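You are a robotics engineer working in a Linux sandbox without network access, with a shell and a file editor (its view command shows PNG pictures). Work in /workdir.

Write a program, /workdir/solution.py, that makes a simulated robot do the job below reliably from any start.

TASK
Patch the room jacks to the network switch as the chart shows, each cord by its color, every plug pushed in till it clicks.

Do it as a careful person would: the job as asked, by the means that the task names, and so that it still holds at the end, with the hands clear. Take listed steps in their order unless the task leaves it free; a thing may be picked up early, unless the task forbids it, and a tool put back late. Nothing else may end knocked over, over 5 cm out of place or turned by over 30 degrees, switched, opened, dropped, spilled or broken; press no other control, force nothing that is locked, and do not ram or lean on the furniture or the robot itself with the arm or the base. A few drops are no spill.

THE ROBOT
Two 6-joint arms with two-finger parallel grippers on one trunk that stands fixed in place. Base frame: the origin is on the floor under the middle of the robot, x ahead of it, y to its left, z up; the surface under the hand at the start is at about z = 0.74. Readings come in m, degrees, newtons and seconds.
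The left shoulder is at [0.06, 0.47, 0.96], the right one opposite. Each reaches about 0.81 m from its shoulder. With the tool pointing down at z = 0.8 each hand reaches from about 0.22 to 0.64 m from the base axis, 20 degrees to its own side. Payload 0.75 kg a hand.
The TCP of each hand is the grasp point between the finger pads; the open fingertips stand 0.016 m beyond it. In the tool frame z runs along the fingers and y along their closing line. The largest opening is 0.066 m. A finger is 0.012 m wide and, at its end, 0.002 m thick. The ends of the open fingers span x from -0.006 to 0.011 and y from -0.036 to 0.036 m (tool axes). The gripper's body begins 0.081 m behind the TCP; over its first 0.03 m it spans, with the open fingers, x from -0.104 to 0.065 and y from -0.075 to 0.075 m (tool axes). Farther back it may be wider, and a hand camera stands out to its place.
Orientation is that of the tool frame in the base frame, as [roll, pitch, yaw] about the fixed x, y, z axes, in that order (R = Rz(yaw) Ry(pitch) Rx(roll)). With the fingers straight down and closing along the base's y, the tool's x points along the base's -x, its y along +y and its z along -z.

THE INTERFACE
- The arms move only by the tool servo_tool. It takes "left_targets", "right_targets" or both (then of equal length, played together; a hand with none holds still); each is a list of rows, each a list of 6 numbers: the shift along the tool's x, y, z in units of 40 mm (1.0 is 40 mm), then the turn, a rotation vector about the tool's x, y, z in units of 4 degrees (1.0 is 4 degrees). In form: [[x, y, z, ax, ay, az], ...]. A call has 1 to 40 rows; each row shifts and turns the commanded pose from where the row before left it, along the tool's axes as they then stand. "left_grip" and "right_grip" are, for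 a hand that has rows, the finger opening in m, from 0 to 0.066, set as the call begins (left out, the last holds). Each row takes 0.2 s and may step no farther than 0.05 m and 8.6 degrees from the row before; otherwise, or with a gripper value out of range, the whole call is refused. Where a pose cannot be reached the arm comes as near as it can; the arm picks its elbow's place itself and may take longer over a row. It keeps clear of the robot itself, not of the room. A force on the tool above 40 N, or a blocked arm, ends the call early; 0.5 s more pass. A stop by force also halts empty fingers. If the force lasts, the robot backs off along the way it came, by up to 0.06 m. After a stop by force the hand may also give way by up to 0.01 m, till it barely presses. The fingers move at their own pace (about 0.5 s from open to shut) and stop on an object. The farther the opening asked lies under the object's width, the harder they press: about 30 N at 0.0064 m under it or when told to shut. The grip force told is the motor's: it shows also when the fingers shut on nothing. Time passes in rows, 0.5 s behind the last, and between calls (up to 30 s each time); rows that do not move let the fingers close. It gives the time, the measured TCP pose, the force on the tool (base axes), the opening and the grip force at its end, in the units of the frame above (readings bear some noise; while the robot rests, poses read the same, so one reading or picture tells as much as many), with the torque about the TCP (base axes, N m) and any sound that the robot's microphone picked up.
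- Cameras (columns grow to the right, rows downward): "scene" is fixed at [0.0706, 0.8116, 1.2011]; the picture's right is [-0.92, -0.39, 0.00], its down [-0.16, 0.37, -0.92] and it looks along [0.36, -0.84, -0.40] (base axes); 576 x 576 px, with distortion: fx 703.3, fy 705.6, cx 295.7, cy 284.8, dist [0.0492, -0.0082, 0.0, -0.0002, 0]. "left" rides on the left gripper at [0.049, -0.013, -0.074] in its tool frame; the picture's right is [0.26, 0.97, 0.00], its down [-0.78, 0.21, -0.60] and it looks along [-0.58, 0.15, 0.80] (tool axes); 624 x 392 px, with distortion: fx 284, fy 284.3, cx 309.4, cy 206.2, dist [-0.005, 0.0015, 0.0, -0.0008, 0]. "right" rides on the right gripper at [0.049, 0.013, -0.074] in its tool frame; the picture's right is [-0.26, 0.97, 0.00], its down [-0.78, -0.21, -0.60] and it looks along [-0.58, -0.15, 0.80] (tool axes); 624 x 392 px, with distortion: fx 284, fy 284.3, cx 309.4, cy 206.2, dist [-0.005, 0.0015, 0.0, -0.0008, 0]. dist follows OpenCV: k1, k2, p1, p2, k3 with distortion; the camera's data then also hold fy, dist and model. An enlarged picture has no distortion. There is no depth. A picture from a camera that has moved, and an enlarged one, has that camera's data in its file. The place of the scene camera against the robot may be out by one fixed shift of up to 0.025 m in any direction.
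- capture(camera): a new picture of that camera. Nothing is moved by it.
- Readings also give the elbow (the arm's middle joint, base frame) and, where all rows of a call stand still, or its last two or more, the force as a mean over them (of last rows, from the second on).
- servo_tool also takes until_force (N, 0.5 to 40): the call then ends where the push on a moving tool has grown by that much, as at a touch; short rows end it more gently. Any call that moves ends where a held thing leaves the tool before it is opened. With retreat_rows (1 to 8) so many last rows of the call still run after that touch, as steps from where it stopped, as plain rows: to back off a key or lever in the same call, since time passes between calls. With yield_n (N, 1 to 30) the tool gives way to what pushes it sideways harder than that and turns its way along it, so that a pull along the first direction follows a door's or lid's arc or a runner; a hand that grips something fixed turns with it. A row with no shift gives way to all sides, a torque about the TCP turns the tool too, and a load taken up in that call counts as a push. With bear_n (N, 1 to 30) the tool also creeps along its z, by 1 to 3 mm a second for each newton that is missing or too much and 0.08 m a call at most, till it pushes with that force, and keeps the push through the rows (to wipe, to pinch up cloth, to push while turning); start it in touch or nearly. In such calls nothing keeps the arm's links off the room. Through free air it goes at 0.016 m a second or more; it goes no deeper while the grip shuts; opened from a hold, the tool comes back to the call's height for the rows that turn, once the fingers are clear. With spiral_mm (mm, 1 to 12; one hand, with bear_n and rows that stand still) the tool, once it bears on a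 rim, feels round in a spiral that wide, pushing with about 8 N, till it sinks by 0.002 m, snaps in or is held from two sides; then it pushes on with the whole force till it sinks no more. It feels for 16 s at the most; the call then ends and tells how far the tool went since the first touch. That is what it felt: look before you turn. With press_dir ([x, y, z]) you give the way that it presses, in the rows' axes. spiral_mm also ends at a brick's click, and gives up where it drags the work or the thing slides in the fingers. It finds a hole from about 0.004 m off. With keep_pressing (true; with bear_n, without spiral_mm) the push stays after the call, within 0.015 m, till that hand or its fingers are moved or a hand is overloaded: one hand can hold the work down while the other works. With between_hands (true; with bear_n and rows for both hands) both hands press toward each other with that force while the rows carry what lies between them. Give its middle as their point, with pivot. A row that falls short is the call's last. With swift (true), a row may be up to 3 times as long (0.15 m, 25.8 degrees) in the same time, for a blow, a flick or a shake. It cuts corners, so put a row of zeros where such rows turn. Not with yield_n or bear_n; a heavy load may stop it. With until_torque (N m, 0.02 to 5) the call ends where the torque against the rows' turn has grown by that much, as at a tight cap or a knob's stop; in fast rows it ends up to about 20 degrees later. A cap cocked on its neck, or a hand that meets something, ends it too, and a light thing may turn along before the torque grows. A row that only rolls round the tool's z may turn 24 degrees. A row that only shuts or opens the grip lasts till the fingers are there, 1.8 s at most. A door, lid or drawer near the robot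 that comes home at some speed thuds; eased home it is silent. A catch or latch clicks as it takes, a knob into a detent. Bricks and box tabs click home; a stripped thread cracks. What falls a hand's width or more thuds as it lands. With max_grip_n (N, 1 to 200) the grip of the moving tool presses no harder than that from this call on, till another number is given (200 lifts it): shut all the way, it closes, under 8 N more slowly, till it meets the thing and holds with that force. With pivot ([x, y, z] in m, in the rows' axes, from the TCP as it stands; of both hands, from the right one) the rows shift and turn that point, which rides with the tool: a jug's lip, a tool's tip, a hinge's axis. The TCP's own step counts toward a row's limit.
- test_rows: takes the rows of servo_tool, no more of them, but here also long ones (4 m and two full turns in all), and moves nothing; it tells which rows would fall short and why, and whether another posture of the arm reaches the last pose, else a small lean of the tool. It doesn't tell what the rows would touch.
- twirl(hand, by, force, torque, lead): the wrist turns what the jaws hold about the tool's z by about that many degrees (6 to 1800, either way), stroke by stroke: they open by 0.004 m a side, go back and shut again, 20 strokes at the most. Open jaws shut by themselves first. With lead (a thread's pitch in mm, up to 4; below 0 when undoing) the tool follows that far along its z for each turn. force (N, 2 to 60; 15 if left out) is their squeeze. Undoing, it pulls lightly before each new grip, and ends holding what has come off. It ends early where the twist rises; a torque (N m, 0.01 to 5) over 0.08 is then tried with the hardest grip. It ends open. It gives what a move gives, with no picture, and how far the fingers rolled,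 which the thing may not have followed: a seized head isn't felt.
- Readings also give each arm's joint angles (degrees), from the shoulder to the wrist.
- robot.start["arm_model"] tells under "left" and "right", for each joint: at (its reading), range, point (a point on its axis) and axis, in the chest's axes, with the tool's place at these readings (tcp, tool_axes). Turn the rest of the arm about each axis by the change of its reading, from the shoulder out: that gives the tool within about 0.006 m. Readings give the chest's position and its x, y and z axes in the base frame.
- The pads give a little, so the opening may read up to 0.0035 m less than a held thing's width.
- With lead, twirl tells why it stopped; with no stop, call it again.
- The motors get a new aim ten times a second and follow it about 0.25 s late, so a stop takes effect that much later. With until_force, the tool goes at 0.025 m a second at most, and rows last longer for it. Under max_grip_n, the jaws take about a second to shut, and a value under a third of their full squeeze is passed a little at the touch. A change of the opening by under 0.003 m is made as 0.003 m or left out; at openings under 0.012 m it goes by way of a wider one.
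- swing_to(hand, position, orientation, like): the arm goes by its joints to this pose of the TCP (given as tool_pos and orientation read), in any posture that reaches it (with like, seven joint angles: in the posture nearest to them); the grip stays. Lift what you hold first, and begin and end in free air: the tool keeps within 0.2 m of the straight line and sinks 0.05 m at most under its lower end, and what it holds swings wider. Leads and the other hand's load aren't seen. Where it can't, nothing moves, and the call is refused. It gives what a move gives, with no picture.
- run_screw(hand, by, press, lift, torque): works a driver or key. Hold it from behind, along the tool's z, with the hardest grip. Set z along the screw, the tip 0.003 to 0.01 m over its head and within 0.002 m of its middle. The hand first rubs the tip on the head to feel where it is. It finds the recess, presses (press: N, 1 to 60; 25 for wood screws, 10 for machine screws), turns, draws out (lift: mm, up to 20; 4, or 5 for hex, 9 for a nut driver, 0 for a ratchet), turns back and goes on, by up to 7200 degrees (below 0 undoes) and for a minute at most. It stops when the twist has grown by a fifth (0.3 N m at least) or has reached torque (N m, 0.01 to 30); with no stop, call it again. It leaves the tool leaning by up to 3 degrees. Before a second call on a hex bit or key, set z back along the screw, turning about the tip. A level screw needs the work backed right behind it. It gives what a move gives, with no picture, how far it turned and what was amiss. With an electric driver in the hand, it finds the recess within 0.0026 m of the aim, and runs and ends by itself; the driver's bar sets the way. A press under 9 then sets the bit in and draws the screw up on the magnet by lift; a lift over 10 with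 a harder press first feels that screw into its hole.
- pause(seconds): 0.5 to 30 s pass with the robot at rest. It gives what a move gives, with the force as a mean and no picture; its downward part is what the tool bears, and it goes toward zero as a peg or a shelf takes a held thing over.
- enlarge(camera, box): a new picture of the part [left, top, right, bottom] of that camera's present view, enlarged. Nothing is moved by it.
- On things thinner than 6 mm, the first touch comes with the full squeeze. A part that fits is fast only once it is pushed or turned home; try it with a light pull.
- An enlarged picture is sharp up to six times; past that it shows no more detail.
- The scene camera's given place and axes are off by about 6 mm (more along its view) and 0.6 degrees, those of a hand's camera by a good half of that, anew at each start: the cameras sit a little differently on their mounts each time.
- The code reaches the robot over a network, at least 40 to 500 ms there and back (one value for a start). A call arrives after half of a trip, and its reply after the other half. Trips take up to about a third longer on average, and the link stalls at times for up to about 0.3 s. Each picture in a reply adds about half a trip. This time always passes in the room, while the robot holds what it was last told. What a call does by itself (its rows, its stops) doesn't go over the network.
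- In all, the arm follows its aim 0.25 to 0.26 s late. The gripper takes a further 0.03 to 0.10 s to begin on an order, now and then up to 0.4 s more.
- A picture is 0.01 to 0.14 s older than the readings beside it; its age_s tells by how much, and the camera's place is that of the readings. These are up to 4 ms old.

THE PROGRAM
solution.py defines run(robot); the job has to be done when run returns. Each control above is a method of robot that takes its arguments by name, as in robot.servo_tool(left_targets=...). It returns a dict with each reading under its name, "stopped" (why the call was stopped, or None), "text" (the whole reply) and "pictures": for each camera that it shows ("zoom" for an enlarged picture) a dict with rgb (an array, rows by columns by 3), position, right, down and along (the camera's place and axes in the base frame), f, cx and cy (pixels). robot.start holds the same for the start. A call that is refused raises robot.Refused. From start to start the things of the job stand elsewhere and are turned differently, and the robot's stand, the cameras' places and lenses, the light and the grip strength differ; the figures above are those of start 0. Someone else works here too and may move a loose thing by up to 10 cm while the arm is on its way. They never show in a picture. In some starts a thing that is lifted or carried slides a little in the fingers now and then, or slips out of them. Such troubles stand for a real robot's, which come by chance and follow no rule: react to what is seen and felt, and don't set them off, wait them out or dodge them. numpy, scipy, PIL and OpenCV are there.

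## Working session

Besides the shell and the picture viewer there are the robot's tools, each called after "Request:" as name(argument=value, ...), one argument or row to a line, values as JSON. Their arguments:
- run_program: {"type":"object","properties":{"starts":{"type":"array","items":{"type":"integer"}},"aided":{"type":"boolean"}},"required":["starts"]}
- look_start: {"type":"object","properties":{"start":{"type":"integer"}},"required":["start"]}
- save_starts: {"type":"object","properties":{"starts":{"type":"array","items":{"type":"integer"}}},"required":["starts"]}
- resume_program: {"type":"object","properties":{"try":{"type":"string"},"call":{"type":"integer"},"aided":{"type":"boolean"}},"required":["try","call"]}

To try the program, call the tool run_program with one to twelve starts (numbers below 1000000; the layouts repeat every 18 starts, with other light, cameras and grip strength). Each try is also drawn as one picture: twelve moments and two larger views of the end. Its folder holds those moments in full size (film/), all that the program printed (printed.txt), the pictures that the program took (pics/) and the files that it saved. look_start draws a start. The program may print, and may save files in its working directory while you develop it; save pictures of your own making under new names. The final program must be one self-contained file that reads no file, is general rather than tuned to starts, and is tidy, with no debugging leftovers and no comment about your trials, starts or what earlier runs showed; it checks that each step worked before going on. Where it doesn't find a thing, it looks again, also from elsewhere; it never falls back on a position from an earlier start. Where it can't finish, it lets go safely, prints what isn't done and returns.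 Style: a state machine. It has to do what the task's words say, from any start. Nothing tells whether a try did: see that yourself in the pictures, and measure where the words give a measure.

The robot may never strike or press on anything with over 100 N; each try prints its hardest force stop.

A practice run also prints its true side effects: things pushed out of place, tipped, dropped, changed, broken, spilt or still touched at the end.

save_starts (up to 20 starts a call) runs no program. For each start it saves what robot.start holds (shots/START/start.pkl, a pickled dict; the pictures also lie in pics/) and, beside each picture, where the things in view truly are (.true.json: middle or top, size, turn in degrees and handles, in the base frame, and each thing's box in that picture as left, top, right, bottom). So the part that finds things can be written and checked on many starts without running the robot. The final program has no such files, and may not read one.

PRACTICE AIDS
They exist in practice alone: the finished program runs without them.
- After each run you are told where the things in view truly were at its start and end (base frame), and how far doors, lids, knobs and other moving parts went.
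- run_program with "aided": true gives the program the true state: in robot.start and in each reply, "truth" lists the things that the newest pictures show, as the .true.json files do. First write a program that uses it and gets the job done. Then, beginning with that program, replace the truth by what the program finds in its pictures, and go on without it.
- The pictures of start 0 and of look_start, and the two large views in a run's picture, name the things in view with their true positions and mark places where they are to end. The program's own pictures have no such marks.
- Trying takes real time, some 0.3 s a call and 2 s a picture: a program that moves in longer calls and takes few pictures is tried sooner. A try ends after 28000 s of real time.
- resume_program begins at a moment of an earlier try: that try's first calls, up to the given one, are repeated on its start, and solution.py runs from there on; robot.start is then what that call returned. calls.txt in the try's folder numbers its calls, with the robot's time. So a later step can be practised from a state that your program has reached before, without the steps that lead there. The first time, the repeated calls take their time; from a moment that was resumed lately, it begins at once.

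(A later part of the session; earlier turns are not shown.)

```bash
cd /workdir && sed -n 185,215p src/20_view.py; cat src/30_arm.py
```

```text
        segments += [(front, back, (0, -side, 0.3)), (front, (front + ridge) / 2, (0, -side, 0))]
    return Edges(*straight_edges(segments, 0.8 * MM), image, "step", least, masked=False)


def fit_fingers(views):
    """Where the pictures show the fingers against where the mount puts them: a pose, and its quality."""
    shifts = grid(*[np.arange(-14, 14.1, 1.0) * MM] * 3)
    rating = np.zeros(len(shifts))
    for view in views:
        inside, outside = [], []
        for side in (1, -1):
            inside.append(finger_points(np.array([[1.5, 0.5, 15], [8.5, 0.7, 15], [5, 0.8, 14], [-1, 2, 9], [-3, 2.5, 3],
                                                  [10, 3, 9], [11, 6, 3]]) * MM, side, view.opening))
            outside.append(finger_points(np.array([[0, -1.5, 16], [5, -1.5, 16], [9.6, -1.5, 16], [-2.5, -1, 9],
                                                   [-4.5, -0.5, 3], [12, 0, 17.5], [14.5, 4, 15], [16, 8, 11]]) * MM,
                                         side, view.opening))
        for points, sign in ((np.vstack(inside), 1), (np.vstack(outside), -1)):
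            rating += sign * sample(view.likeness("black"), view.project(points + shifts[:, None])).mean(1)
    pose = frame(shifts[(rating - np.linalg.norm(shifts, axis=1)).argmax()])
    pose, _, _ = fit_pose(views, lambda view, _: [finger_edges(view, -view.likeness("black"), 0.08)],
                          pose, spread(5, 0.1), (2.0, 1.0))
    pose, share, _ = fit_pose(views, lambda view, _: [finger_edges(view, view.bright, 0.1)],
                              pose, spread(2, 0.35), (0.6, 0.3, 0.2))
    return pose, share


# ---------------------------------------------------------------- panel

def jack_corners(jack):
    half = JACK_HALF * [[1, -1], [-1, -1], [-1, 1], [1, 1]]
    return np.column_stack([np.zeros(4), JACK_Y[jack] + half[:, 0], half[:, 1]])


# ---------------------------------------------------------------- arms

UPPER_ARM, FOREARM, HAND = np.array([0.0596, 0, 0.3]), 0.3, 0.2
JOINT_LOW = np.array([-172, -100, 16, -140, 10, -170]) * DEG
JOINT_HIGH = np.array([172, 68.5, 172, 140, 122, 170]) * DEG
JOINT_PLAY = np.array([0.15, 0.95, 0.45, 0.1, 0.15, 0.1]) * DEG
JOINT_SAG = np.array([0, -0.4, 0.15, 0, -0.1, 0]) * DEG
TRAIL_LEARNING = np.array([0.6, 0.7, 0.6, 0, 0.4, 0])
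JOINT_STIFFNESS = np.array([155, 220, 400, 52, 120, 30])
FINGERS_DOWN = np.diag([-1.0, 1.0, -1.0, 1.0])
WIDE_OPEN = 66 * MM


class Setback(Exception):
    """A step didn't work out."""


def leaning(position, yaw=0.0, pitch=0.0):
    """A tool pose with the fingers down, leaning by the pitch toward the heading given as yaw."""
    return frame(position, 0, -pitch, yaw) @ FINGERS_DOWN


def facing(tool):
    """The heading of a tool pose, as leaning takes it."""
    return np.arctan2(-tool[0, 1], tool[1, 1]) / DEG


def turn_y(angle):
    return np.array([[np.cos(angle), 0, np.sin(angle)], [0, 1, 0], [-np.sin(angle), 0, np.cos(angle)]])


def turn_z(angle):
    return np.array([[np.cos(angle), -np.sin(angle), 0], [np.sin(angle), np.cos(angle), 0], [0, 0, 1]])


def joint_margin(joints):
    return np.minimum(joints - JOINT_LOW, JOINT_HIGH - joints).min() / DEG


class Arm:
    """An arm with its hand camera. Poses are true ones: its readings, less their known errors."""

    def __init__(self, robot, name):
        self.robot, self.name, self.side = robot, name, 1 if name == "left" else -1
        start = robot.start
        self.shoulder = np.add(start["chest position"], start["arm_model"][name]["point"][1]).round(2)
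        self.errors, self.clicked = np.zeros(12), False
        self.take(start)
        self.command, self.trail = self.joints.copy(), JOINT_SAG + np.array([-JOINT_PLAY, JOINT_PLAY])
        picture = start["pictures"][name]
        self.mount, self.cast = inverse(self.forward(self.joints)) @ camera_pose(picture), (0.0, 0.0)
        self.cast = View(picture, self.mount, self.opening).finger_cast()
        self.mount = inverse(fit_fingers([View(picture, self.mount, self.opening, self.cast)])[0]) @ self.mount

    def take(self, reply):
        angles = np.delete(reply[self.name + "_joint angles"], 2) * DEG * [-self.side, 1, 1, -self.side, 1, -self.side]
        self.joints = self.solve(frame(reply[self.name + "_tool_pos"], *reply[self.name + "_orientation"]), angles)
        self.opening = reply[self.name + "_grip_width"]
        self.force = np.array(reply.get(self.name + "_mean force", reply[self.name + "_contact_force"]))  #D
        self.listen(reply)

    def listen(self, reply):
        heard = [line for line in reply["text"].splitlines() if line.startswith("heard")]
        self.clicked |= any("snap" in line or "click" in line for line in heard)
        return reply

    def forward(self, joints):
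        base = turn_z(joints[0])
        forearm = base @ turn_y(joints[1] + joints[2])
        pose = np.eye(4)
        pose[:3, :3] = forearm @ turn_z(joints[3]) @ turn_y(joints[4]) @ turn_z(joints[5])
        pose[:3, 3] = self.shoulder + base @ turn_y(joints[1]) @ UPPER_ARM + FOREARM * forearm[:, 2] + HAND * pose[:3, 2]
        return pose

    def solve(self, pose, like=None):
        """The joint angles of a pose as it is read, with the wrist bent down or nearest to the given angles."""
        wrist = pose[:3, 3] - HAND * pose[:3, 2] - self.shoulder
        upper, crank = np.linalg.norm(UPPER_ARM), np.arctan2(UPPER_ARM[0], UPPER_ARM[2])
        bend = np.arccos(np.clip((wrist @ wrist - upper ** 2 - FOREARM ** 2) / (2 * upper * FOREARM), -1, 1))
        waist = np.arctan2(wrist[1], wrist[0])
        lift = np.arctan2(np.hypot(*wrist[:2]), wrist[2]) - np.arctan2(FOREARM * np.sin(bend), upper + FOREARM * np.cos(bend))
        hand = (turn_z(waist) @ turn_y(lift + bend)).T @ pose[:3, :3]
        joints = np.array([waist, lift - crank, bend + crank, np.arctan2(hand[1, 2], hand[0, 2]),
                           np.arccos(np.clip(hand[2, 2], -1, 1)), np.arctan2(hand[2, 1], -hand[2, 0])])
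        if like is None:
            return joints
        flipped = joints * [1, 1, 1, 1, -1, 1] + [0, 0, 0, np.pi, 0, np.pi]
        return like + min((wrap((each - like) / DEG) * DEG for each in (joints, flipped)), key=np.linalg.norm)

    def pose_at(self, joints, errors):
        return self.forward(joints + errors[:6]) @ from_vector(errors[6:])

    def joints_for(self, pose, like=None):
        like = None if like is None else like + self.errors[:6]
        return self.solve(pose @ inverse(from_vector(self.errors[6:])), like) - self.errors[:6]

    @property
    def pose(self):
        return self.pose_at(self.joints, self.errors)

    def margin(self, poses):
        """How far, in degrees, the joints stay within their ranges at all of the poses."""
        return joint_margin(np.array([self.joints_for(pose) for pose in poses]))

    def play(self, commands, grip=None, rest=1, **options):
        """Sends the arm through these commands (joint angles), one row each."""
        poses = [self.forward(joints) for joints in [self.command, *commands]]
        rows = []
        for before, after in zip(poses, poses[1:]):
            change = to_vector(inverse(before) @ after)
            count = int(max(1, np.ceil(np.linalg.norm(change[:3]) / 0.048), np.ceil(np.linalg.norm(change[3:]) / DEG / 8.4)))
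            between = [before @ from_vector(change * k / count) for k in range(count + 1)]
            rows += [(to_vector(inverse(a) @ b) / spread(40, 4)).tolist() for a, b in zip(between, between[1:])]
        rows += [[0.0] * 6] * rest
        if grip is not None:
            options[self.name + "_grip"] = float(np.clip(grip, 0, WIDE_OPEN))
        for first in range(0, len(rows), 40):
            reply = self.robot.servo_tool(**{self.name + "_targets": rows[first:first + 40]}, **options)
            self.take(reply)
            if reply["stopped"] or "out of reach" in reply["text"]:
                self.command = self.joints + JOINT_SAG
                raise Setback(f"the {self.name} arm's move was cut short")
        self.command = self.solve(poses[-1], self.joints)

    def track(self, start, goal, step=30 * MM):
        """Joint angles that take the TCP straight from the start angles to the goal, the wrist turning evenly."""
        end = self.joints_for(goal, start)
        if abs(end - start).max() > 25 * DEG:
            end = self.joints_for(goal)
        origin = self.pose_at(start, self.errors)[:3, 3]
        count = int(np.ceil(max(np.linalg.norm(goal[:3, 3] - origin) / step, abs(end - start).max() / DEG / 7, 1)))
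        track = []
        for share in np.arange(1, count + 1) / count:
            between = start + share * (end - start)
            pose = self.pose_at(between, self.errors)
            pose[:3, 3] = origin + share * (goal[:3, 3] - origin)
            track.append(self.joints_for(pose, between))
        return track

    def tracks(self, start, goals, step=30 * MM):
        track = [start]
        for goal in goals:
            track += self.track(track[-1], goal, step)
        return np.array(track)

    def travel(self, *goals, step=30 * MM, free=True, **options):
        """Moves along straight lines through the goals. Friction makes each joint trail its command,
        so it is led by as much as it last trailed in free air when it went that way."""
        track = self.tracks(self.joints, goals, step)
        lead, commands = self.command - self.joints, []
        for joints, change in zip(track[1:], np.diff(track, axis=0)):
            lead = np.where(change > 0.03 * DEG, self.trail[1], np.where(change < -0.03 * DEG, self.trail[0], lead))
            commands.append(np.minimum(joints + lead, JOINT_HIGH + 1.4 * DEG))
        self.play(commands, **options)
        if free:
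            for way, sign in enumerate((-1, 1)):
                telling = (sign * change > 0.1 * DEG) * TRAIL_LEARNING
                self.trail[way] += telling * np.clip(self.command - self.joints - self.trail[way], -0.4 * DEG, 0.4 * DEG)
        note("   travel", self.name, "miss", ((self.pose - goals[-1])[:3, 3] / MM).round(1), "lag", ((self.command - self.joints) / DEG).round(2), self.force.round())  #D

    def press(self, goal, force):
        """Pushes at the goal with this force (base axes). The joints are unequally soft, so each is led
        by its own share of the load: a command that only lay deeper would also push sideways."""
        joints = self.joints_for(goal, self.joints)
        levers = np.array([(self.forward(joints + 1e-5 * axis) - self.forward(joints))[:3, 3] / 1e-5 for axis in np.eye(6)])
        ahead = self.joints_for(shifted(goal, MM * unit(force)), joints) - joints
        lead = JOINT_SAG + np.clip(ahead / (0.03 * DEG), -1, 1) * JOINT_PLAY
        self.play([joints + lead + levers @ force / JOINT_STIFFNESS], rest=3)

    def relax(self):
        self.play([self.joints + JOINT_SAG], rest=2)

    def settle(self, goal, tolerance=1.0 * MM, tries=4, weights=(1, 1, 1)):
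        """Nudges the joints till the TCP is read at the goal. Returns the distance that is left."""
        wanted = self.joints_for(goal, self.joints)
        for attempt in range(tries + 1):
            left = np.linalg.norm((self.pose - goal)[:3, 3] * weights)
            note("   settle", ((self.pose - goal)[:3, 3] / MM).round(1), "miss", ((wanted - self.joints) / DEG).round(2), "lag", ((self.command - self.joints) / DEG).round(2))  #D
            if left < tolerance or attempt == tries:
                return left
            miss = wanted - self.joints
            lead = self.command - self.joints - JOINT_SAG
            lead = np.sign(miss) * np.maximum(np.sign(miss) * lead, 0.7 * JOINT_PLAY)
            nudged = np.where(abs(miss) > 0.05 * DEG, wanted + JOINT_SAG + lead, self.command)
            nudged[3:] = self.command[3:] + 0.6 * miss[3:]
            self.play([nudged])

    def look(self):
        reply = self.listen(self.robot.capture(camera=self.name))
        return View(reply["pictures"][self.name], self.mount, self.opening, self.cast)

    def look_closely(self, view, points, least_width=104):
        """An enlarged view of the points (tool frame), which the given whole view contains."""
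        pixels = view.project(points)
        low, high = np.maximum(pixels.min(0), 0), np.minimum(pixels.max(0), view.size)
        size = np.minimum(max(least_width, *(high - low) * view.size[0] / view.size) * view.size / view.size[0], view.size)
        corner = np.clip((low + high - size) / 2, 0, view.size - size)
        box = [int(round(value)) for value in (*corner, *(corner + size))]
        reply = self.listen(self.robot.enlarge(camera=self.name, box=box))
        return View(reply["pictures"]["zoom"], self.mount, self.opening, self.cast)


class Calibration:
    """Learns the panel's place and each arm's reading errors from sightings of the panel."""

    ARM_SPREAD = np.concatenate([np.full(6, 2 * DEG), spread(4, 1.5)])

    def __init__(self, arms, panel):
        self.arms = arms
        self.state = np.concatenate([panel[:2, 3], [heading(panel) * DEG], np.zeros(24)])
        self.covariance = np.diag(np.concatenate([[0.1, 0.1, 10 * DEG], self.ARM_SPREAD, self.ARM_SPREAD]) ** 2)

    @staticmethod
    def panel_in(state):
        return frame((state[0], state[1], JACK_Z), yaw=state[2] / DEG)

    @property
    def panel(self):
        return self.panel_in(self.state)

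    def learn(self, arm, seen):
        """Takes in a sighting: the panel's pose in that arm's tool frame."""
        first = 3 + 12 * self.arms.index(arm)
        own = slice(first, first + 12)

        def misfit(state):
            return to_vector(inverse(arm.pose_at(arm.joints, state[own])) @ self.panel_in(state) @ inverse(seen))

        note("   calib misfit", arm.name, (misfit(self.state) / spread(1, 1)).round(1))  #D
        self.covariance[own, own] += np.diag((0.06 * self.ARM_SPREAD) ** 2)
        state = self.state
        for _ in range(2):
            error = misfit(state)
            jacobian = np.column_stack([(misfit(state + 1e-5 * axis) - error) / 1e-5 for axis in np.eye(len(state))])
            doubt = jacobian @ self.covariance @ jacobian.T + np.diag(spread(2, 0.8) ** 2)
            gain = self.covariance @ jacobian.T @ np.linalg.inv(doubt)
            state = self.state - gain @ (error + jacobian @ (self.state - state))
        self.state, self.covariance = state, self.covariance - gain @ jacobian @ self.covariance
        for index, each in enumerate(self.arms):
            each.errors = state[3 + 12 * index:15 + 12 * index]
```

```bash
cd /workdir && cat src/40_plan.py src/50_job.py
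```

```text
# ---------------------------------------------------------------- planning

# Sections of a finger (z, front x, back x, thickness) and the rest of the hand, in tool axes.
FINGER_SECTIONS = np.array([[-80, -20, 20, 42], [-45, -20, 20, 40], [-26, -16, 21, 33], [-18, -12, 18, 24],
                            [-7, -8, 15, 14], [16, 0, 10, 2.5]]) * MM
HAND_BODY = np.vstack([grid([-45, -10, 25], np.linspace(-80, 80, 5), [-81, -111]), grid([-104], [-25, 25], [-90, -111]),
                       grid([35, 65], [-35, 0, 35], [-62, -95]), grid([-25, 25], [-25, 25], [-140, -170, -200])]) * MM
TRUNK = (np.array([[-0.3, -0.7, 0], [0.168, 0.7, 0.842]]),
         np.array([[-0.3, 0.36, 0], [0.16, 0.7, 1.0]]), np.array([[-0.3, -0.7, 0], [0.16, -0.36, 1.0]]))
HOVER = 60 * MM
CARRY_Z = JACK_Z + 25 * MM
STANDOFF = 35 * MM
LEAST_MARGIN = 2.0

Plug = namedtuple("Plug", "colour pose")
Grasp = namedtuple("Grasp", "tool opening widths cost")
Plan = namedtuple("Plan", "arm plug jack grasp resting cost")


def finger_skin():
    heights = np.concatenate([np.arange(16, -30, -4), np.arange(-34, -81, -9)]) * MM
    front, back, thickness = (np.interp(heights, FINGER_SECTIONS[:, 0], column) for column in FINGER_SECTIONS.T[1:])
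    return np.vstack([np.column_stack([front + share * (back - front), thickness, heights]) for share in np.linspace(0, 1, 4)])


FINGER_SKIN = finger_skin()


def hand_points(opening):
    return np.vstack([finger_points(FINGER_SKIN, side, opening) for side in (1, -1)] + [HAND_BODY])


def fingertips_at(tool, place):
    """The tool pose, shifted so that the middle of the fingers' ends is at the place."""
    return shifted(tool, place - apply(tool, (TIP_FRONT + TIP_BACK) / 2 * [1, 0, 1]))


def boot_grasp(pitch, turn=0):
    """A firm hold on the boot's flat sides, level with the plug's axis."""
    tool = fingertips_at(leaning((0, 0, 0), turn, pitch), np.array([-9.5, 0, -1.2]) * MM)
    return Grasp(tool, 22 * MM, (11.3 * MM, 14.6 * MM), abs(pitch - 18) / 7 + turn / 60)


def cone_pinch(roll, turn):
    """A hold on the round cone, which lets the hand lean aside."""
    tool = frame(roll=roll) @ leaning((0, 0, 0), turn)
    tool = fingertips_at(tool, np.array([-31.5 * MM, 0, 0]) + 2.2 * MM * tool[:3, 2])
    return Grasp(tool, 17 * MM, (3.5 * MM, 14.6 * MM), 4 + abs(roll) / 10 + turn / 180)


INSERTING_GRASPS = [boot_grasp(pitch) for pitch in (18, 25, 32)]
MOVING_GRASPS = ([boot_grasp(pitch, turn) for pitch in (0, 18, 32) for turn in (0, 180)]
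                 + [cone_pinch(roll, turn) for roll in (0, 15, -15, 24, -24, 32, -32) for turn in (0, 180)])


def backed_off(tool, length):
    return tool @ frame((0, 0, -length))


def plug_at_jack(panel, jack, depth, across=(0, 0)):
    """The pose of a plug whose tip is this deep in the jack."""
    return panel @ frame((depth - NOSE[1, 0], JACK_Y[jack] + across[0], across[1]))


def carrying_way(start, end, grasp):
    """Tool poses that lift a held plug, carry it over what lies about and lower it at the end pose."""
    return [shifted(plug, (0, 0, CARRY_Z - plug[2, 3])) @ grasp for plug in (start, end)] + [end @ grasp]


class Table:
    """What lies before the panel, and the moves that this leaves room for."""

    CELL = 3 * MM
    AXES = np.arange(0.1, 0.7, CELL), np.arange(-0.6, 0.7, CELL)

    def __init__(self, arms, panel, filled):
        self.arms, self.panel, self.filled = arms, panel, filled
        self.plugs = []
        self.cords = np.zeros([len(axis) for axis in self.AXES], np.float32)

    def note_cords(self, view, tool):
        pixels = view.project(apply(inverse(tool), grid(*self.AXES, [TABLE_Z + CORD_RADIUS])))
        coloured = np.maximum.reduce([view.likeness(colour) for colour in COLOURS]) * view.clear
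        self.cords = np.maximum(self.cords, sample(coloured, pixels).reshape(self.cords.shape))

    def clutter(self, points):
        """The share of the points (last axis but one) that have a cord or a plug under them."""
        cells = (points[..., :2] - [axis[0] for axis in self.AXES]) / self.CELL
        return sample(self.cords, cells[..., ::-1]).mean(-1)

    def room(self, tool, opening, filled):
        """How far the hand stays from fixed things on its way to the pose."""
        points = np.vstack([apply(backed_off(tool, length), hand_points(opening)) for length in (0, 12 * MM, 30 * MM, HOVER)])
        local = apply(inverse(self.panel), points)
        boxes = [box_of(ROOM_JACKS), box_of(SWITCH_JACKS), PLATE]
        boxes += [PLUG_BODY + plug_at_jack(np.eye(4), jack, SEATED_DEPTH)[:3, 3] for jack in filled]
        return min(min(distance_to_box(local, box).min() for box in boxes),
                   min(distance_to_box(points, box).min() for box in TRUNK))

    def hindrance(self, plug, pose, grasp, filled):
        """A cost for how tight it is around the plug, if it lay at the pose; None where the hand has no room."""
        tool = pose @ grasp.tool
        room = self.room(tool, grasp.opening, filled)
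        if room < (3 * MM if grasp.widths[0] > 10 * MM else -2 * MM):
            return None
        fingers = apply(tool, hand_points(grasp.opening))
        gap = min([distance_to_box(apply(inverse(other.pose), fingers), PLUG_BODY).min()
                   for other in self.plugs if other is not plug] + [1.0])
        beside = apply(tool, grid([0, 5, 10], [-1, 1], [16]) * [MM, grasp.opening / 2 + 2 * MM, MM])
        return grasp.cost + max(0, 7 - room / MM) + 1.5 * max(0, 1 - gap / MM) + 5 * self.clutter(beside)

    @staticmethod
    def strain(arm, start, end, grasp):
        """A cost for how near its joints' ends the arm comes in a carry; None where it can't be done."""
        tool = start @ grasp.tool
        way = [tool] + carrying_way(start, end, grasp.tool)
        ends = [backed_off(tool, HOVER), backed_off(way[-1], HOVER)]
        if arm.margin(way + ends) < LEAST_MARGIN:
            return None
        track = arm.tracks(arm.joints_for(tool), way[1:], 60 * MM)
        turn = wrap(np.diff([facing(arm.forward(joints)) for joints in track])).sum()
        margin = min(joint_margin(track), arm.margin(ends))
        return None if margin < LEAST_MARGIN or abs(turn) > 185 else max(0, 12 - margin) / 3

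    def insertion(self, plug, jack, pose=None):
        """The best plan to take a plug from the pose straight into its jack, or None."""
        pose, plans = plug.pose if pose is None else pose, []
        if pose[2, 2] < 0.85:
            return None
        for grasp in INSERTING_GRASPS:
            cost = self.hindrance(plug, pose, grasp, self.filled)
            for arm in self.arms * (cost is not None):
                reserve = arm.margin([plug_at_jack(self.panel, jack, SEATED_DEPTH + 5 * MM) @ grasp.tool])
                if reserve > LEAST_MARGIN:
                    strain = self.strain(arm, pose, plug_at_jack(self.panel, jack, -STANDOFF), grasp)
                    if strain is not None:
                        plans.append(Plan(arm, plug, jack, grasp, None, cost + strain + max(0, 12 - reserve) / 2))
        return min(plans, key=lambda plan: plan.cost, default=None)

    def resting_places(self, plug, jack):
        """Free places on the table for a plug, as poses, the nearer and clearer ones first."""
        places = apply(self.panel, grid(np.arange(-0.2, -0.069, 0.013), np.arange(-0.26, 0.261, 0.02), [0]))
        places[:, 2] = TABLE_Z + BOOT[1, 2]
        held_by = [plug_at_jack(self.panel, other, 0)[:3, 3] for other, colour in self.filled.items() if colour == plug.colour]
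        for anchor in held_by:
            places = places[np.linalg.norm(places - anchor, axis=1) < CORD_SPAN]
        footprint = np.vstack([grid(np.arange(-42, 19, 4), np.arange(-9, 10, 3), [0]), grid([-16, -12, -8, -4], [-15, -12, 12, 15], [0])]) * MM
        lying, options = heading(plug.pose), []
        for yaw in lying - np.sign(lying) * np.arange(0, abs(lying) + 30, 30):
            clutter = self.clutter(places[:, None] + apply(frame(yaw=yaw), footprint))
            costs = (60 * clutter + 25 * np.linalg.norm(places - plug.pose[:3, 3], axis=1) + abs(yaw - lying) / 60
                     + 10 * np.linalg.norm(places - plug_at_jack(self.panel, jack, -0.08)[:3, 3], axis=1))
            options += [(cost, place, yaw) for cost, place in zip(costs, places)]
        return [frame(place, yaw=yaw) for _, place, yaw in sorted(options, key=lambda option: option[0])]

    def holds(self, plug, filled):
        """The ways to take hold of a plug only to move it, as (cost, arm, grasp), the best first."""
        holds = []
        for grasp in MOVING_GRASPS:
            cost, tool = self.hindrance(plug, plug.pose, grasp, filled), plug.pose @ grasp.tool
            for arm in self.arms * (cost is not None):
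                margin = arm.margin([tool, backed_off(tool, HOVER)])
                if margin > LEAST_MARGIN:
                    holds.append((cost + max(0, 12 - margin) / 3, arm, grasp))
        return sorted(holds, key=lambda hold: hold[0])

    def relay(self, plug, jack, holds):
        """A plan to lay a plug where it can then be taken into its jack, or None."""
        for resting in self.resting_places(plug, jack)[:1200] * bool(holds):
            for cost, arm, grasp in holds[:6]:
                if (arm.margin([resting @ grasp.tool]) > LEAST_MARGIN and self.hindrance(plug, resting, grasp, self.filled) is not None
                        and self.strain(arm, plug.pose, resting, grasp) is not None):
                    onward = self.insertion(plug, jack, resting)
                    if onward and onward.cost < 4 and self.room(resting @ onward.grasp.tool, 45 * MM, self.filled) > 5 * MM:
                        return Plan(arm, plug, jack, grasp, resting, cost + 8)
                    break
        return None

    def shadow(self, plug, jack):
        """How much harder the other plugs are to take once this jack is filled."""
        def cost(other, filled):
            costs = [self.hindrance(other, other.pose, grasp, filled) for grasp in MOVING_GRASPS]
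            return min([each for each in costs if each is not None], default=60)

        near = [other for other in self.plugs if other is not plug and distance(other.pose, plug_at_jack(self.panel, jack, 0)) < 0.14]
        return sum(cost(other, [*self.filled, jack]) - cost(other, self.filled) for other in near)

    def pairings(self, chart):
        """Which plug goes to which jack. Of a cord's two plugs the left one takes the left jack, so it gets no loop."""
        for colour, jacks in chart.items():
            plugs = [plug for plug in self.plugs if plug.colour == colour]
            if plugs:
                left = sum(plug.pose[:3, 1] for plug in plugs)
                plugs.sort(key=lambda plug: -plug.pose[:3, 3] @ left)
                yield from zip(plugs, [jack for jack in sorted(jacks) if jack not in self.filled])


# ---------------------------------------------------------------- the job

SAFE_Z = 0.88
ENTRY_OFFSETS = np.array([[0, 0], [0, 0], [0, 0.9], [0, -0.9], [0.9, 0], [-0.9, 0]]) * MM
MOST_SETBACKS = 30


class Job:
    """The state machine. Each state does one step, checks it and returns the next state."""

    def __init__(self, robot):
        self.robot = robot
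        self.arms = [Arm(robot, name) for name in ("left", "right")]
        self.calibration = self.chart = self.table = self.plan = None
        self.filled, self.failures, self.relayed = {}, Counter(), None
        self.held = self.facing_panel = None
        self.entries = 0

    def run(self):
        state = self.find_panel
        while state:
            note("STATE", state.__name__)  #D
            try:
                state = state()
            except (Setback, self.robot.Refused) as setback:
                note("SETBACK", state.__name__, setback)  #D
                self.failures[self.plan.jack if self.plan else None] += 1
                state = None if self.failures.total() > MOST_SETBACKS + 5 else self.recover
        self.report()

    def report(self):
        if not self.chart:
            print("Not done: the panel or its chart was not found.")
            return
        missing = [f"{colour} in jack {jack + 1} from the left"
                   for colour, jacks in self.chart.items() for jack in jacks if jack not in self.filled]
        print("Not done: " + ", ".join(missing) if missing else "All plugs are in.")

    @property
    def panel(self):
        return self.calibration.panel

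    @property
    def empty_jacks(self):
        return [jack for jack in ALL_JACKS if jack not in self.filled]

    # ---- moving and looking

    @staticmethod
    def go(arm, goal, grip=None):
        """Takes the hand to the goal, above everything that stands on the table."""
        ends = [shifted(pose, (0, 0, max(0, SAFE_Z - pose[2, 3]))) for pose in (arm.pose, goal)]
        if distance(arm.pose, ends[0]) > 5 * MM:
            arm.travel(ends[0])
        arm.travel(ends[1], goal, grip=grip, rest=2)

    def park(self, arm):
        goal = leaning((0.30, 0.45 * arm.side, 1.02))
        if distance(arm.pose, goal) > 30 * MM:
            self.go(arm, goal)

    def bring(self, arm, goal, grip=WIDE_OPEN):
        """Only one hand is before the panel at a time."""
        for other in self.arms:
            if other is not arm:
                self.park(other)
        self.arm = arm
        self.go(arm, goal, grip)

    def lookout(self, arm, place, yaw=0, pitch=0):
        """A tool pose given in the panel's frame, drawn toward the arm's side till it can be reached."""
        poses = [self.panel @ leaning(np.add(place, (0, arm.side * aside, 0)), yaw, pitch) for aside in np.arange(0, 0.3, 0.02)]
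        return next((pose for pose in poses if arm.margin([pose]) > 8), poses[-1])

    def sight_panel(self, view, wide=14 * MM):
        """Finds the panel near where it is expected, and calibrates the arm by it. Returns its pose or None."""
        arm = self.arm
        pose = inverse(arm.pose) @ self.panel
        steps = np.arange(-wide, wide + 0.1 * MM, 0.75 * MM)
        pose = best_shift(view, jack_edges(view, self.empty_jacks, 2 * MM), pose, grid([-8 * MM, 0, 8 * MM], steps, steps))
        pose, share, count = fit_pose([view], lambda view, _: panel_outline(view, self.empty_jacks), pose, spread(15, 4), (2, 1.2, 0.6, 0.3))
        note("  panel", arm.name, rpy(inverse(self.panel) @ arm.pose @ pose), round(share, 2), count)  #D
        if share < 0.6 or count < 40:
            snap("nopanel", view, [(apply(pose, np.vstack([e.points for e in panel_outline(view, self.empty_jacks)])), (0, 0, 255))])  #D
            return None
        self.calibration.learn(arm, pose)
        return arm.pose @ pose

    def spot_plugs(self, view):
        """Adds the plugs that the view shows on the table."""
        arm, table, tool = self.arm, self.table, self.arm.pose
        seated = [view.project(apply(inverse(tool) @ plug_at_jack(self.panel, jack, SEATED_DEPTH), BOOT.mean(0))) for jack in self.filled]
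        for colour in self.chart:
            for place in boot_places(view, tool, colour, apply(self.panel, (-0.17, 0, 0))[:2], (0.19, 0.42)):
                pixel = view.project(apply(inverse(tool), place))
                known = [apply(plug.pose, BOOT.mean(0)) for plug in table.plugs if plug.colour == colour]
                if (not self.unseen(colour) or apply(inverse(self.panel), place)[0] > -5 * MM
                        or any(np.linalg.norm(pixel - other) < 12 for other in seated)
                        or any(np.linalg.norm(place - other) < 14 * MM for other in known)):
                    continue
                pose, rating = match_plug(view, tool, colour, place, range(0, 360, 10))
                if rating < 0.45:
                    continue
                close = arm.look_closely(view, apply(pose, corners([[-0.045, -0.02, -0.01], [0.025, 0.02, 0.01]])))
                pose, share = fit_lying_plug(close, colour, pose)
                rating = rate_plug(close, colour, pose, np.zeros((1, 3)))[0]
                note("  plug", colour, rpy(inverse(self.panel) @ tool @ pose), round(share, 2), round(rating, 2))  #D
                snap("plug", close, [(plugpts(close, pose), (0, 255, 255))])  #D
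                place = apply(tool @ pose, BOOT.mean(0))
                if rating > 0.65 and share > 0.5 and all(np.linalg.norm(place - other) > 12 * MM for other in known):
                    table.plugs.append(Plug(colour, without_roll(tool @ pose)))

    def unseen(self, colour):
        return 2 - list(self.filled.values()).count(colour) - sum(plug.colour == colour for plug in self.table.plugs)

    def sight_plug(self, expected, wide):
        """The pose of the plug that is to be taken, which lies within this distance of the expected pose."""
        arm, colour = self.arm, self.plan.plug.colour
        view, pose = arm.look(), inverse(arm.pose) @ expected
        steps = np.linspace(-wide, wide, 9)
        shifts = grid(steps, steps, steps)
        pose = shifted(pose, shifts[(rate_plug(view, colour, pose, shifts) - np.linalg.norm(shifts, axis=1)).argmax()])
        close = arm.look_closely(view, apply(pose, corners(PLUG_BODY + [[-6 * MM], [6 * MM]])))
        pose, share = fit_lying_plug(close, colour, pose)
        rating = rate_plug(close, colour, pose, np.zeros((1, 3)))[0]
        note("  sight plug", rpy(inverse(expected) @ arm.pose @ pose), round(share, 2), round(rating, 2))  #D
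        snap("sight", close, [(plugpts(close, pose), (0, 255, 255))])  #D
        if rating < 0.55 or share < 0.4 or abs(heading(inverse(expected) @ arm.pose @ pose)) > 15:
            raise Setback("the plug is not where it was")
        return without_roll(arm.pose @ pose)

    def sight_held(self, view, depth=0.0):
        """Measures how the plug sits between the fingers."""
        arm = self.arm
        close = arm.look_closely(view, apply(self.held, np.array([[-41, -6, -7], [-41, 6, -7], [18, -10, 8], [18, 10, 8]]) * MM))
        pose, share = fit_held_plug(close, self.held, depth)
        slip = self.plan.grasp.tool @ pose
        note("  held", rpy(slip), round(share, 2))  #D
        snap("held", close, [(plugpts(close, pose), (0, 255, 255))])  #D
        gripped = apply(inverse(pose), (TIP_FRONT + TIP_BACK) / 2)
        if share < 0.5 or not -19 * MM < gripped[0] < -5 * MM or abs(gripped[2]) > 4.5 * MM or abs(slip[2, 0]) > 0.25:
            raise Setback("the plug sits badly in the fingers")
        self.held = pose

    def sight_jack(self, view, deviations, reaches_mm):
        """Measures where the jack is that the held plug points at."""
        arm, middle = self.arm, frame((0, JACK_Y[self.plan.jack], 0))
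        pose = inverse(arm.pose) @ self.facing_panel @ middle
        close = arm.look_closely(view, apply(pose, grid([0], [-16, 16], [-7, 20]) * MM))

        def outline(view, _):
            found = panel_outline(view, self.empty_jacks)
            for edges in found:
                edges.points = edges.points - middle[:3, 3]
            return found

        seen, share, count = fit_pose([view, close], outline, pose, deviations, reaches_mm)
        note("  jack", rpy(inverse(pose) @ seen), round(share, 2), count)  #D
        snap("jack", close, [(apply(seen, np.vstack([e.points for e in outline(view, seen)])), (0, 0, 255))])  #D
        if share > 0.45 and count > 30:
            self.facing_panel = arm.pose @ seen @ inverse(middle)

    def tool_at_jack(self, depth):
        across = ENTRY_OFFSETS[self.entries % len(ENTRY_OFFSETS)]
        return plug_at_jack(self.facing_panel, self.plan.jack, depth, across) @ inverse(self.held)

    def depth_read(self):
        return apply(inverse(self.facing_panel) @ self.arm.pose @ self.held, (NOSE[1, 0], 0, 0))[0]

    def holding(self):
        return self.held is not None and self.plan.grasp.widths[0] < self.arm.opening < self.plan.grasp.widths[1]

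    def let_go(self):
        self.held = None
        self.arm.play([], grip=self.plan.grasp.opening, rest=3)
        self.arm.travel(backed_off(self.arm.pose, 50 * MM), step=12 * MM, free=False)

    # ---- states

    def find_panel(self):
        for x, z, pitch in ((0.32, 0.92, 40), (0.28, 0.96, 30), (0.38, 0.90, 40)):
            for arm, y in itertools.product(self.arms, (0.15, 0.02, 0.32)):
                self.bring(arm, leaning((x, y * arm.side, z), 0, pitch))
                view = arm.look()
                seen = search_panel(view, arm.pose)
                if seen is not None:
                    self.calibration = Calibration(self.arms, arm.pose @ seen)
                    self.calibration.learn(arm, seen)
                    return self.calibrate
        return self.withdraw

    def calibrate(self):
        """Each arm looks at the panel from several sides, to learn the errors of its readings."""
        for arm in sorted(self.arms, key=lambda arm: arm is not self.arm):
            self.bring(arm, self.lookout(arm, (-0.14, 0, 0.13), 0, 40))
            seen = search_panel(arm.look(), arm.pose)
            if seen is not None:
                self.calibration.learn(arm, seen)
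            for place, yaw, pitch in (((-0.09, 0.05, 0.07), 0, 20), ((-0.12, 0.15, 0.08), -35, 10), ((-0.11, 0, 0.08), 30, 15)):
                arm.travel(self.lookout(arm, np.multiply(place, (1, arm.side, 1)), yaw * arm.side, pitch), rest=2)
                self.sight_panel(arm.look())
        note("PANEL", rpy(self.panel))  #D
        return self.read_chart

    def read_chart(self):
        self.chart = {"blue": (0, 6), "red": (1, 8), "green": (3, 7), "yellow": (5, 10)}
        return self.survey

    def survey(self):
        """Looks over the table till all loose plugs are found."""
        self.plan = None
        if len(self.filled) == 2 * len(self.chart):
            return self.withdraw
        self.table = Table(self.arms, self.panel, self.filled)
        arms = sorted(self.arms, key=lambda arm: arm is not self.arm)
        for aside, arm in itertools.product((0, 0.2), arms):
            for x, pitch in ((-0.16, 15), (-0.16, 0), (-0.24, 0)):
                self.bring(arm, self.lookout(arm, (x, aside * arm.side, 0.2), -10 * arm.side, pitch))
                view = arm.look()
                self.sight_panel(view)
                snap("scan", view)  #D
                self.table.note_cords(view, arm.pose)
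                self.spot_plugs(view)
            if not any(self.unseen(colour) for colour in self.chart):
                break
        self.table.panel = self.panel
        show_table(self)  #D
        return self.choose

    def choose(self):
        """Picks the next plug: those near the panel first, before plugged cords hang over them."""
        table, pairs = self.table, list(self.table.pairings(self.chart))
        if self.relayed:
            laid = [plug for plug in table.plugs if plug.colour == self.relayed.plug.colour and distance(plug.pose, self.relayed.resting) < 0.04]
            pairs = [(plug, self.relayed.jack) for plug in laid[:1]] or pairs
            self.relayed = None

        def delay(pair):
            plug, jack = pair
            before_panel = -apply(inverse(self.panel), plug.pose[:3, 3])[0]
            return 60 * before_panel + table.shadow(plug, jack) + 5 * self.failures[jack] - 4 * (plug.colour in self.filled.values())

        for plug, jack in sorted(pairs, key=delay):
            self.plan = table.insertion(plug, jack)
            if not self.plan or self.plan.cost > 8 or self.failures[jack] % 3 == 2:
                self.plan = table.relay(plug, jack, table.holds(plug, self.filled)) or self.plan
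            if self.plan:
                show_plan(self)  #D
                return self.take
        raise Setback("no plug that can be taken was seen")

    def take(self):
        """Closes in on the plug, looking again on the way, and grips it."""
        arm, plug, grasp = self.plan.arm, self.plan.plug.pose, self.plan.grasp
        self.bring(arm, backed_off(plug @ grasp.tool, HOVER), grasp.opening)
        plug = self.sight_plug(plug, 16 * MM)
        for height, tolerance, wide in ((20 * MM, 2 * MM, 5 * MM), (0, 1.2 * MM, 3 * MM)):
            goal = backed_off(plug @ grasp.tool, height)
            arm.travel(goal, step=8 * MM, free=height > 0)
            arm.settle(goal, tolerance, tries=3)
            plug = self.sight_plug(plug, wide)
        miss = inverse(plug @ grasp.tool) @ arm.pose
        note("  before closing", rpy(miss), arm.force)  #D
        if np.linalg.norm(miss[:3, 3]) > 2 * MM:
            arm.settle(plug @ grasp.tool, 1.2 * MM, tries=2)
        arm.play([], grip=0, rest=4)
        self.held = inverse(arm.pose) @ plug
        self.held[1, 3] = 0
        note("  closed", arm.opening, arm.force)  #D
        if not self.holding():
            raise Setback("the fingers missed the plug")
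        return self.lay_down if self.plan.resting is not None else self.carry

    def lay_down(self):
        arm, grasp = self.arm, self.plan.grasp.tool
        way = carrying_way(arm.pose @ inverse(grasp), shifted(self.plan.resting, (0, 0, MM)), grasp)
        arm.travel(backed_off(arm.pose, 25 * MM), *way, step=15 * MM, free=False)
        arm.settle(way[-1], 2 * MM, tries=2, weights=(0.3, 0.3, 1))
        self.let_go()
        self.relayed = self.plan
        return self.survey

    def carry(self):
        arm = self.arm
        self.sight_held(arm.look())
        way = carrying_way(arm.pose @ self.held, plug_at_jack(self.panel, self.plan.jack, -STANDOFF), inverse(self.held))
        arm.travel(*way, step=20 * MM, rest=2)
        if not self.holding():
            raise Setback("the plug slipped out")
        self.facing_panel, self.entries = self.sight_panel(arm.look(), 11 * MM), 0
        if self.facing_panel is None:
            raise Setback("the jack is not in sight")
        return self.aim

    def aim(self):
        """Brings the plug's tip before the jack, measuring both at each step."""
        arm = self.arm
        arm.travel(self.tool_at_jack(-22 * MM), step=10 * MM, free=not self.entries)
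        self.sight_held(arm.look())
        arm.travel(self.tool_at_jack(-14 * MM))
        self.sight_jack(arm.look(), spread(3, 0.5), (2, 1.2, 0.6, 0.3, 0.3))
        arm.travel(self.tool_at_jack(-9 * MM))
        view = arm.look()
        self.sight_jack(view, spread(0.7, 0.3), (0.8, 0.5, 0.3, 0.3))
        self.sight_held(view)
        return self.push

    def push(self):
        """Eases the nose in, then pushes harder and harder till the latch clicks."""
        arm = self.arm
        for depth in (-5, -2, 1, 3):
            arm.travel(self.tool_at_jack(depth * MM), free=depth < 0)
            show_tip(self, depth)  #D
        arm.clicked = False
        for force in range(3, 31, 3):
            arm.press(self.tool_at_jack(self.depth_read() + MM), force * self.facing_panel[:3, 0])
            show_tip(self, f"{force} N")  #D
            if arm.clicked:
                return self.release
            if force >= 6 and self.depth_read() < 3 * MM:
                break
        self.entries += 1
        if self.entries == len(ENTRY_OFFSETS):
            raise Setback("the plug doesn't go in")
        arm.relax()
        return self.aim

    def release(self):
        self.filled[self.plan.jack] = self.plan.plug.colour
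        self.arm.relax()
        self.let_go()
        return self.survey

    def recover(self):
        """After a setback: leaves a plug that has clicked in, lays any other down, and starts afresh."""
        arm = self.arm
        if self.held is not None:
            plug = arm.pose @ self.held
            if arm.clicked and distance(plug, plug_at_jack(self.panel, self.plan.jack, SEATED_DEPTH)) < 15 * MM:
                return self.release
            if arm.opening > 3 * MM and plug[2, 3] > TABLE_Z + 20 * MM:
                local = inverse(self.panel) @ plug
                clear = shifted(arm.pose, self.panel[:3, 0] * min(0, -0.1 - local[0, 3]))
                self.held = None
                arm.travel(clear, shifted(clear, (0, 0, TABLE_Z + 9 * MM - plug[2, 3])), step=15 * MM, free=False)
            self.let_go()
        elif arm.pose[2, 3] < JACK_Z:
            arm.travel(backed_off(arm.pose, 40 * MM), free=False)
        if self.failures.total() > MOST_SETBACKS:
            return self.withdraw
        return self.survey if self.chart else self.find_panel

    def withdraw(self):
        for arm in sorted(self.arms, key=lambda arm: arm is not self.arm):
            self.park(arm)
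        return None


def run(robot):
    Job(robot).run()
```

```bash
cd /workdir && cat dev/header.py dev/job.py dev/replay.py tmp/j.py; cat dev/e11.py; cat tmp/u6.py; ls runs
```

```text
import pickle as _pickle, time as _time, traceback as _tb
import numpy as _np
_np.set_printoptions(precision=2, suppress=True, linewidth=200)
_LOG = []
_STATE = {"n": 0, "file": None, "shots": 0, "t": 0, "most": 800, "began": _time.time(), "seconds": 1800}
def extra(r):
    return [l for l in r["text"].split("\n") if not l.startswith(("stops so far", "t:", "left_", "right_", "chest", "left joints", "right joints"))]
def note(*a):
    if _STATE["file"]: print(f"[{_STATE['n']}]", *a, file=_STATE["file"], flush=True)
def rpy(T):
    return _np.r_[T[:3, 3] * 1000, Rotation.from_matrix(T[:3, :3]).as_euler("xyz", degrees=True)].round(1)
def snap(name, v, items=()):
    if not _STATE["file"]: return
    im = (255 * (v.rgb[..., ::-1] / 255.) ** 0.7).astype(_np.uint8).copy()
    for P, col in items:
        for p in v.project(P): cv2.circle(im, tuple(p.round().astype(int)), 1 if v.focal > 500 else 0, col, -1)
    cv2.imwrite(f"s{_STATE['n']:04d}_{name}.jpg", im[::-1, ::-1], [1, 88])
def plugpts(v, T):
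    return apply(T, _np.vstack([e.points[::2] for e in plug_by_contrast(False)(v, T)[:4]]))
def keep(name, obj):
    if _STATE["file"]: _LOG.append((_STATE["n"], "keep", name, _pickle.loads(_pickle.dumps(obj))))
class Recorder:
    def __init__(s, robot):
        s._r = robot; s.start = robot.start; s.Refused = robot.Refused; s.truth = robot.start.get("truth")
        _STATE["file"] = open("log.txt", "w"); s._store("start", {}, robot.start)
    def _store(s, name, k, r):
        q = dict(r); q["pictures"] = {c: {a: b for a, b in p.items() if a != "rgb"} for c, p in (r.get("pictures") or {}).items()}
        _LOG.append((_STATE["n"], name, k, q))
    def __getattr__(s, name):
        def call(**k):
            if _STATE["n"] >= _STATE["most"] or _time.time() - _STATE["began"] > _STATE["seconds"]: raise SystemError("call budget")
            r = getattr(s._r, name)(**k); _STATE["n"] += 1; s._store(name, k, r)
            if r.get("truth") is not None: s.truth = r["truth"]
            if name not in ("capture", "enlarge") and extra(r): note("  !!", extra(r))
            return r
        return call
    def close(s):
        _pickle.dump(_LOG, open("log.pkl", "wb"))
def truths(job, colour):
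    return [(t['centre'], t['yaw'], t['tilt']) for t in (getattr(job.robot, 'truth', None) or []) if t['name'] == colour + ' plug']
def show_tip(job, tag):
    a = job.arm; note("  tip", tag, rpy(inverse(plug_at_jack(job.facing_panel, job.plan.jack, 0)) @ a.pose @ job.held), a.force.round(), a.clicked)
def show_plan(job):
    p = job.plan; g = Rotation.from_matrix((p.grasp.tool @ FINGERS_DOWN)[:3, :3]).as_euler("xyz", degrees=True).round()
    note("PLAN", p.arm.name, p.plug.colour, rpy(inverse(job.panel) @ p.plug.pose), "jack", p.jack, "grasp", g, "rest", None if p.resting is None else rpy(inverse(job.panel) @ p.resting), round(p.cost, 1))
def show_table(job):
    t = job.table; keep("table", (t.panel, dict(t.filled), [tuple(p) for p in t.plugs], t.cords.astype(_np.float16), [a.errors for a in job.arms]))
def logged_run(robot):
    robot = Recorder(robot)
    try: Job(robot).run()
    except Exception: note(_tb.format_exc()); raise
    finally: robot.close()
run = logged_run
import sys; sys.path.insert(0,'/workdir/dev')
from dbg import *
import main, glob, json, os
FILES={}
def load(run):
    d=sorted(glob.glob(f'/workdir/runs/{run}*'))[0]; L=pickle.load(open(d+'/log.pkl','rb'))
    fs=sorted(glob.glob(d+'/pics/*.png'),key=lambda f:int(os.path.basename(f).split('_')[0])); fs=[f for f in fs if not os.path.basename(f).startswith('000')]
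    es=[e for e in L if e[1] in('capture','enlarge')]
    assert len(fs)==len(es),(len(fs),len(es))
    FILES[d]={e[0]:f for e,f in zip(es,fs)}
    return d,L
def pic(d,e,cam=None):
    n,_,_,r=e; cam=cam or list(r['pictures'])[0]; p=dict(r['pictures'][cam]); p['rgb']=cv2.imread(FILES[d][n] if n else f'{d}/pics/000_{cam}.png')[...,::-1].copy(); return p
def call(L,n): return next(e for e in L if e[0]==n and e[1]!='keep')
class Fake:
    def __init__(s,d,L):
        s.start=dict(L[0][3]); s.start['pictures']={c:pic(d,L[0],c) for c in ('left','right')}
import sys,cv2,glob,numpy as np
# j.py run cols scale call-number-or-pattern ... : montage of a run's debug pictures
d=sorted(glob.glob(f'/workdir/runs/{sys.argv[1]}*'))[0]; cols=int(sys.argv[2]); sc=float(sys.argv[3]); ims=[]
for a in sys.argv[4:]:
    if a[0]=='p' and a[1:].isdigit(): sys.path.insert(0,'/workdir/dev'); import replay; replay.FILES or replay.load(sys.argv[1]); fs=[replay.FILES[d][int(a[1:])]]
    elif a.isdigit(): fs=sorted(glob.glob(f'{d}/s{int(a):04d}_*.jpg'))
    else: fs=sorted(glob.glob(f'{d}/{a}'))
    for f in fs:
        im=cv2.imread(f)
        if '/pics/' in f:
            im=(255*(im/255.)**.7).astype(np.uint8)
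            if im.shape[0]!=im.shape[1]: im=im[::-1,::-1].copy()
        if sc!=1: im=cv2.resize(im,None,fx=sc,fy=sc,interpolation=cv2.INTER_AREA if sc<1 else cv2.INTER_CUBIC)
        cv2.putText(im,f.split('/')[-1][:-4],(3,14),0,0.5,(0,255,255),1); ims.append(im)
H=max(i.shape[0] for i in ims);W=max(i.shape[1] for i in ims); rows=(len(ims)+cols-1)//cols
M=np.zeros((rows*H,cols*W,3),np.uint8)
for k,i in enumerate(ims): M[k//cols*H:k//cols*H+i.shape[0],k%cols*W:k%cols*W+i.shape[1]]=i
cv2.imwrite('/workdir/tmp/m.png',M)
def run(robot):
    robot = Recorder(robot)
    try:
        arms = [Arm(robot, n) for n in ("left", "right")]
        rng = np.random.default_rng(int(abs(robot.start["left_tool_pos"][0]) * 1e4 + abs(robot.start["right_tool_pos"][1]) * 1e4))
        for arm in arms: arm.travel(shifted(arm.pose, (0, 0, max(0, 0.98 - arm.pose[2, 3]))), leaning((0.3, 0.45 * arm.side, 1.02)))
        for arm in arms:
            for k in range(9):
                while True:
                    P = leaning((rng.uniform(0.25, 0.5), arm.side * rng.uniform(-0.08, 0.35), rng.uniform(0.875, 0.9)), rng.uniform(-30, 30), rng.uniform(10, 45))
                    if arm.margin([P]) > 10: break
                arm.travel(P)
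                q = arm.joints_for(P); lead = arm.command - q
                for j in range(4):
                    d = unit(rng.normal(size=3)) if j else np.array([1.0, 0, 0])
                    for size in (8, 3, rng.choice([1, 2])):
                        P = shifted(P, d * size * MM); q2 = arm.joints_for(P, q)
                        lead = np.where(q2 - q > 0.02 * DEG, JOINT_SAG * 1.5 + JOINT_PLAY * 1.1, np.where(q2 - q < -0.02 * DEG, JOINT_SAG * 1.5 - JOINT_PLAY * 1.1, lead)); q = q2
                        arm.play([q + lead], rest=1)
                        keep("cmd", (arm.name, arm.command, q))
                for j in range(2): arm.play([], rest=3)
            arm.travel(leaning((0.3, 0.45 * arm.side, 1.02)))
    except Exception: note(_tb.format_exc())
    finally: robot.close()
from u5 import *
D=[]
def heights(a,q):
    T=a.forward(q); return np.array([(turn_y(q[1])@UPPER_ARM)[2],(T[:3,3]-HAND*T[:3,2])[2],T[2,3]])
for run in ('023_start1','023_start2','023_start3','023_start4'):
    for name,(a,R) in data(run).items():
        prep(a,R)
        for r in R: r['H']=np.array([(heights(a,r['w']+1e-5*ax)-heights(a,r['w']))/1e-5 for ax in np.eye(6)])
        D.append({k:np.array([r[k] for r in R]).reshape(9,12,*np.shape(R[0][k])) for k in R[0]})
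Z={k:np.concatenate([d[k] for d in D]) for k in D[0]}; who=np.repeat(np.arange(8),9)
def sim2(th):
    off=th[:48].reshape(8,6)[who]*spread(1,1); p=th[48:]
    m=np.array([p[0],p[1],1-p[0]-p[1]]); g=Z['H']@m; s1=np.r_[0,p[2:6],0]; p0=p[6:12]; p1=np.r_[0,p[12],p[13],0,0,0]
    c=Z['c']+np.einsum('abij,abjk,ak->abi',Z['Ji'],Z['A'],off); mid=c-s1*g*DEG; play=abs(p0+p1*abs(g))*DEG
    q=mid[:,0]-np.clip(mid[:,0]-Z['q'][:,0],-play[:,0],play[:,0]); res=[]
    for k in range(1,12):
        q=q+(mid[:,k]-q)*p[14]*(Z['t'][:,k]-Z['t'][:,k-1])[:,None]; q=mid[:,k]-np.clip(mid[:,k]-q,-play[:,k],play[:,k])
        res.append(np.einsum('aij,aj->ai',Z['J'][:,k],Z['q'][:,k]-q)/spread(1,1))
    return np.stack(res,1)
th0=np.r_[np.tile([1,0,6,0,0,0],8),.45,.3,3.6,2,5,5,[.15,.5,.45,.1,.17,.1],1.7,0,.03]
sd=np.r_[np.tile([3,3,8,1,1,.3],8),.3,.3,3,3,10,10,np.ones(6)*.3,2,2,.1]
f=lambda th: np.r_[(sim2(th)/[.4,.4,.4,.15,.15,.15]).ravel(),(th-th0)/sd]
th=least_squares(f,th0,loss='soft_l1',x_scale=sd,max_nfev=30).x; E=sim2(th)
print(th[:48].reshape(8,6)); print(th[48:].round(3).tolist())
mad=lambda x:1.48*np.median(abs(x-np.median(x,0)),0)
for w in range(8): print(mad(E[who==w].reshape(-1,6)), mad(np.diff(E[who==w],axis=1).reshape(-1,6))/1.41)
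dE=np.diff(E,axis=1); k=np.arange(2,12)
for name,sel in (('first of a direction',k%3==0),('second',k%3==1),('third',k%3==2)): print(name,mad(dE[:,sel].reshape(-1,6)), dE[:,sel].reshape(-1,6).std(0))
002_start1
003_start0
004_start0
005_start0
006_start12
006_start16
006_start2
007_start0
008_start0
009_start0
010_start0
011_start0
012_start0
013_start0
014_start0
015_start0
016_start0
016_start1
016_start2
016_start3
016_start4
016_start5
016_start6
016_start7
016_start8
017_start10
017_start11
017_start12
017_start13
017_start14
017_start15
017_start16
017_start17
017_start9
018_start0
019_start0
020_start0
021_start0
022_start0
023_start1
023_start2
023_start3
023_start4
```

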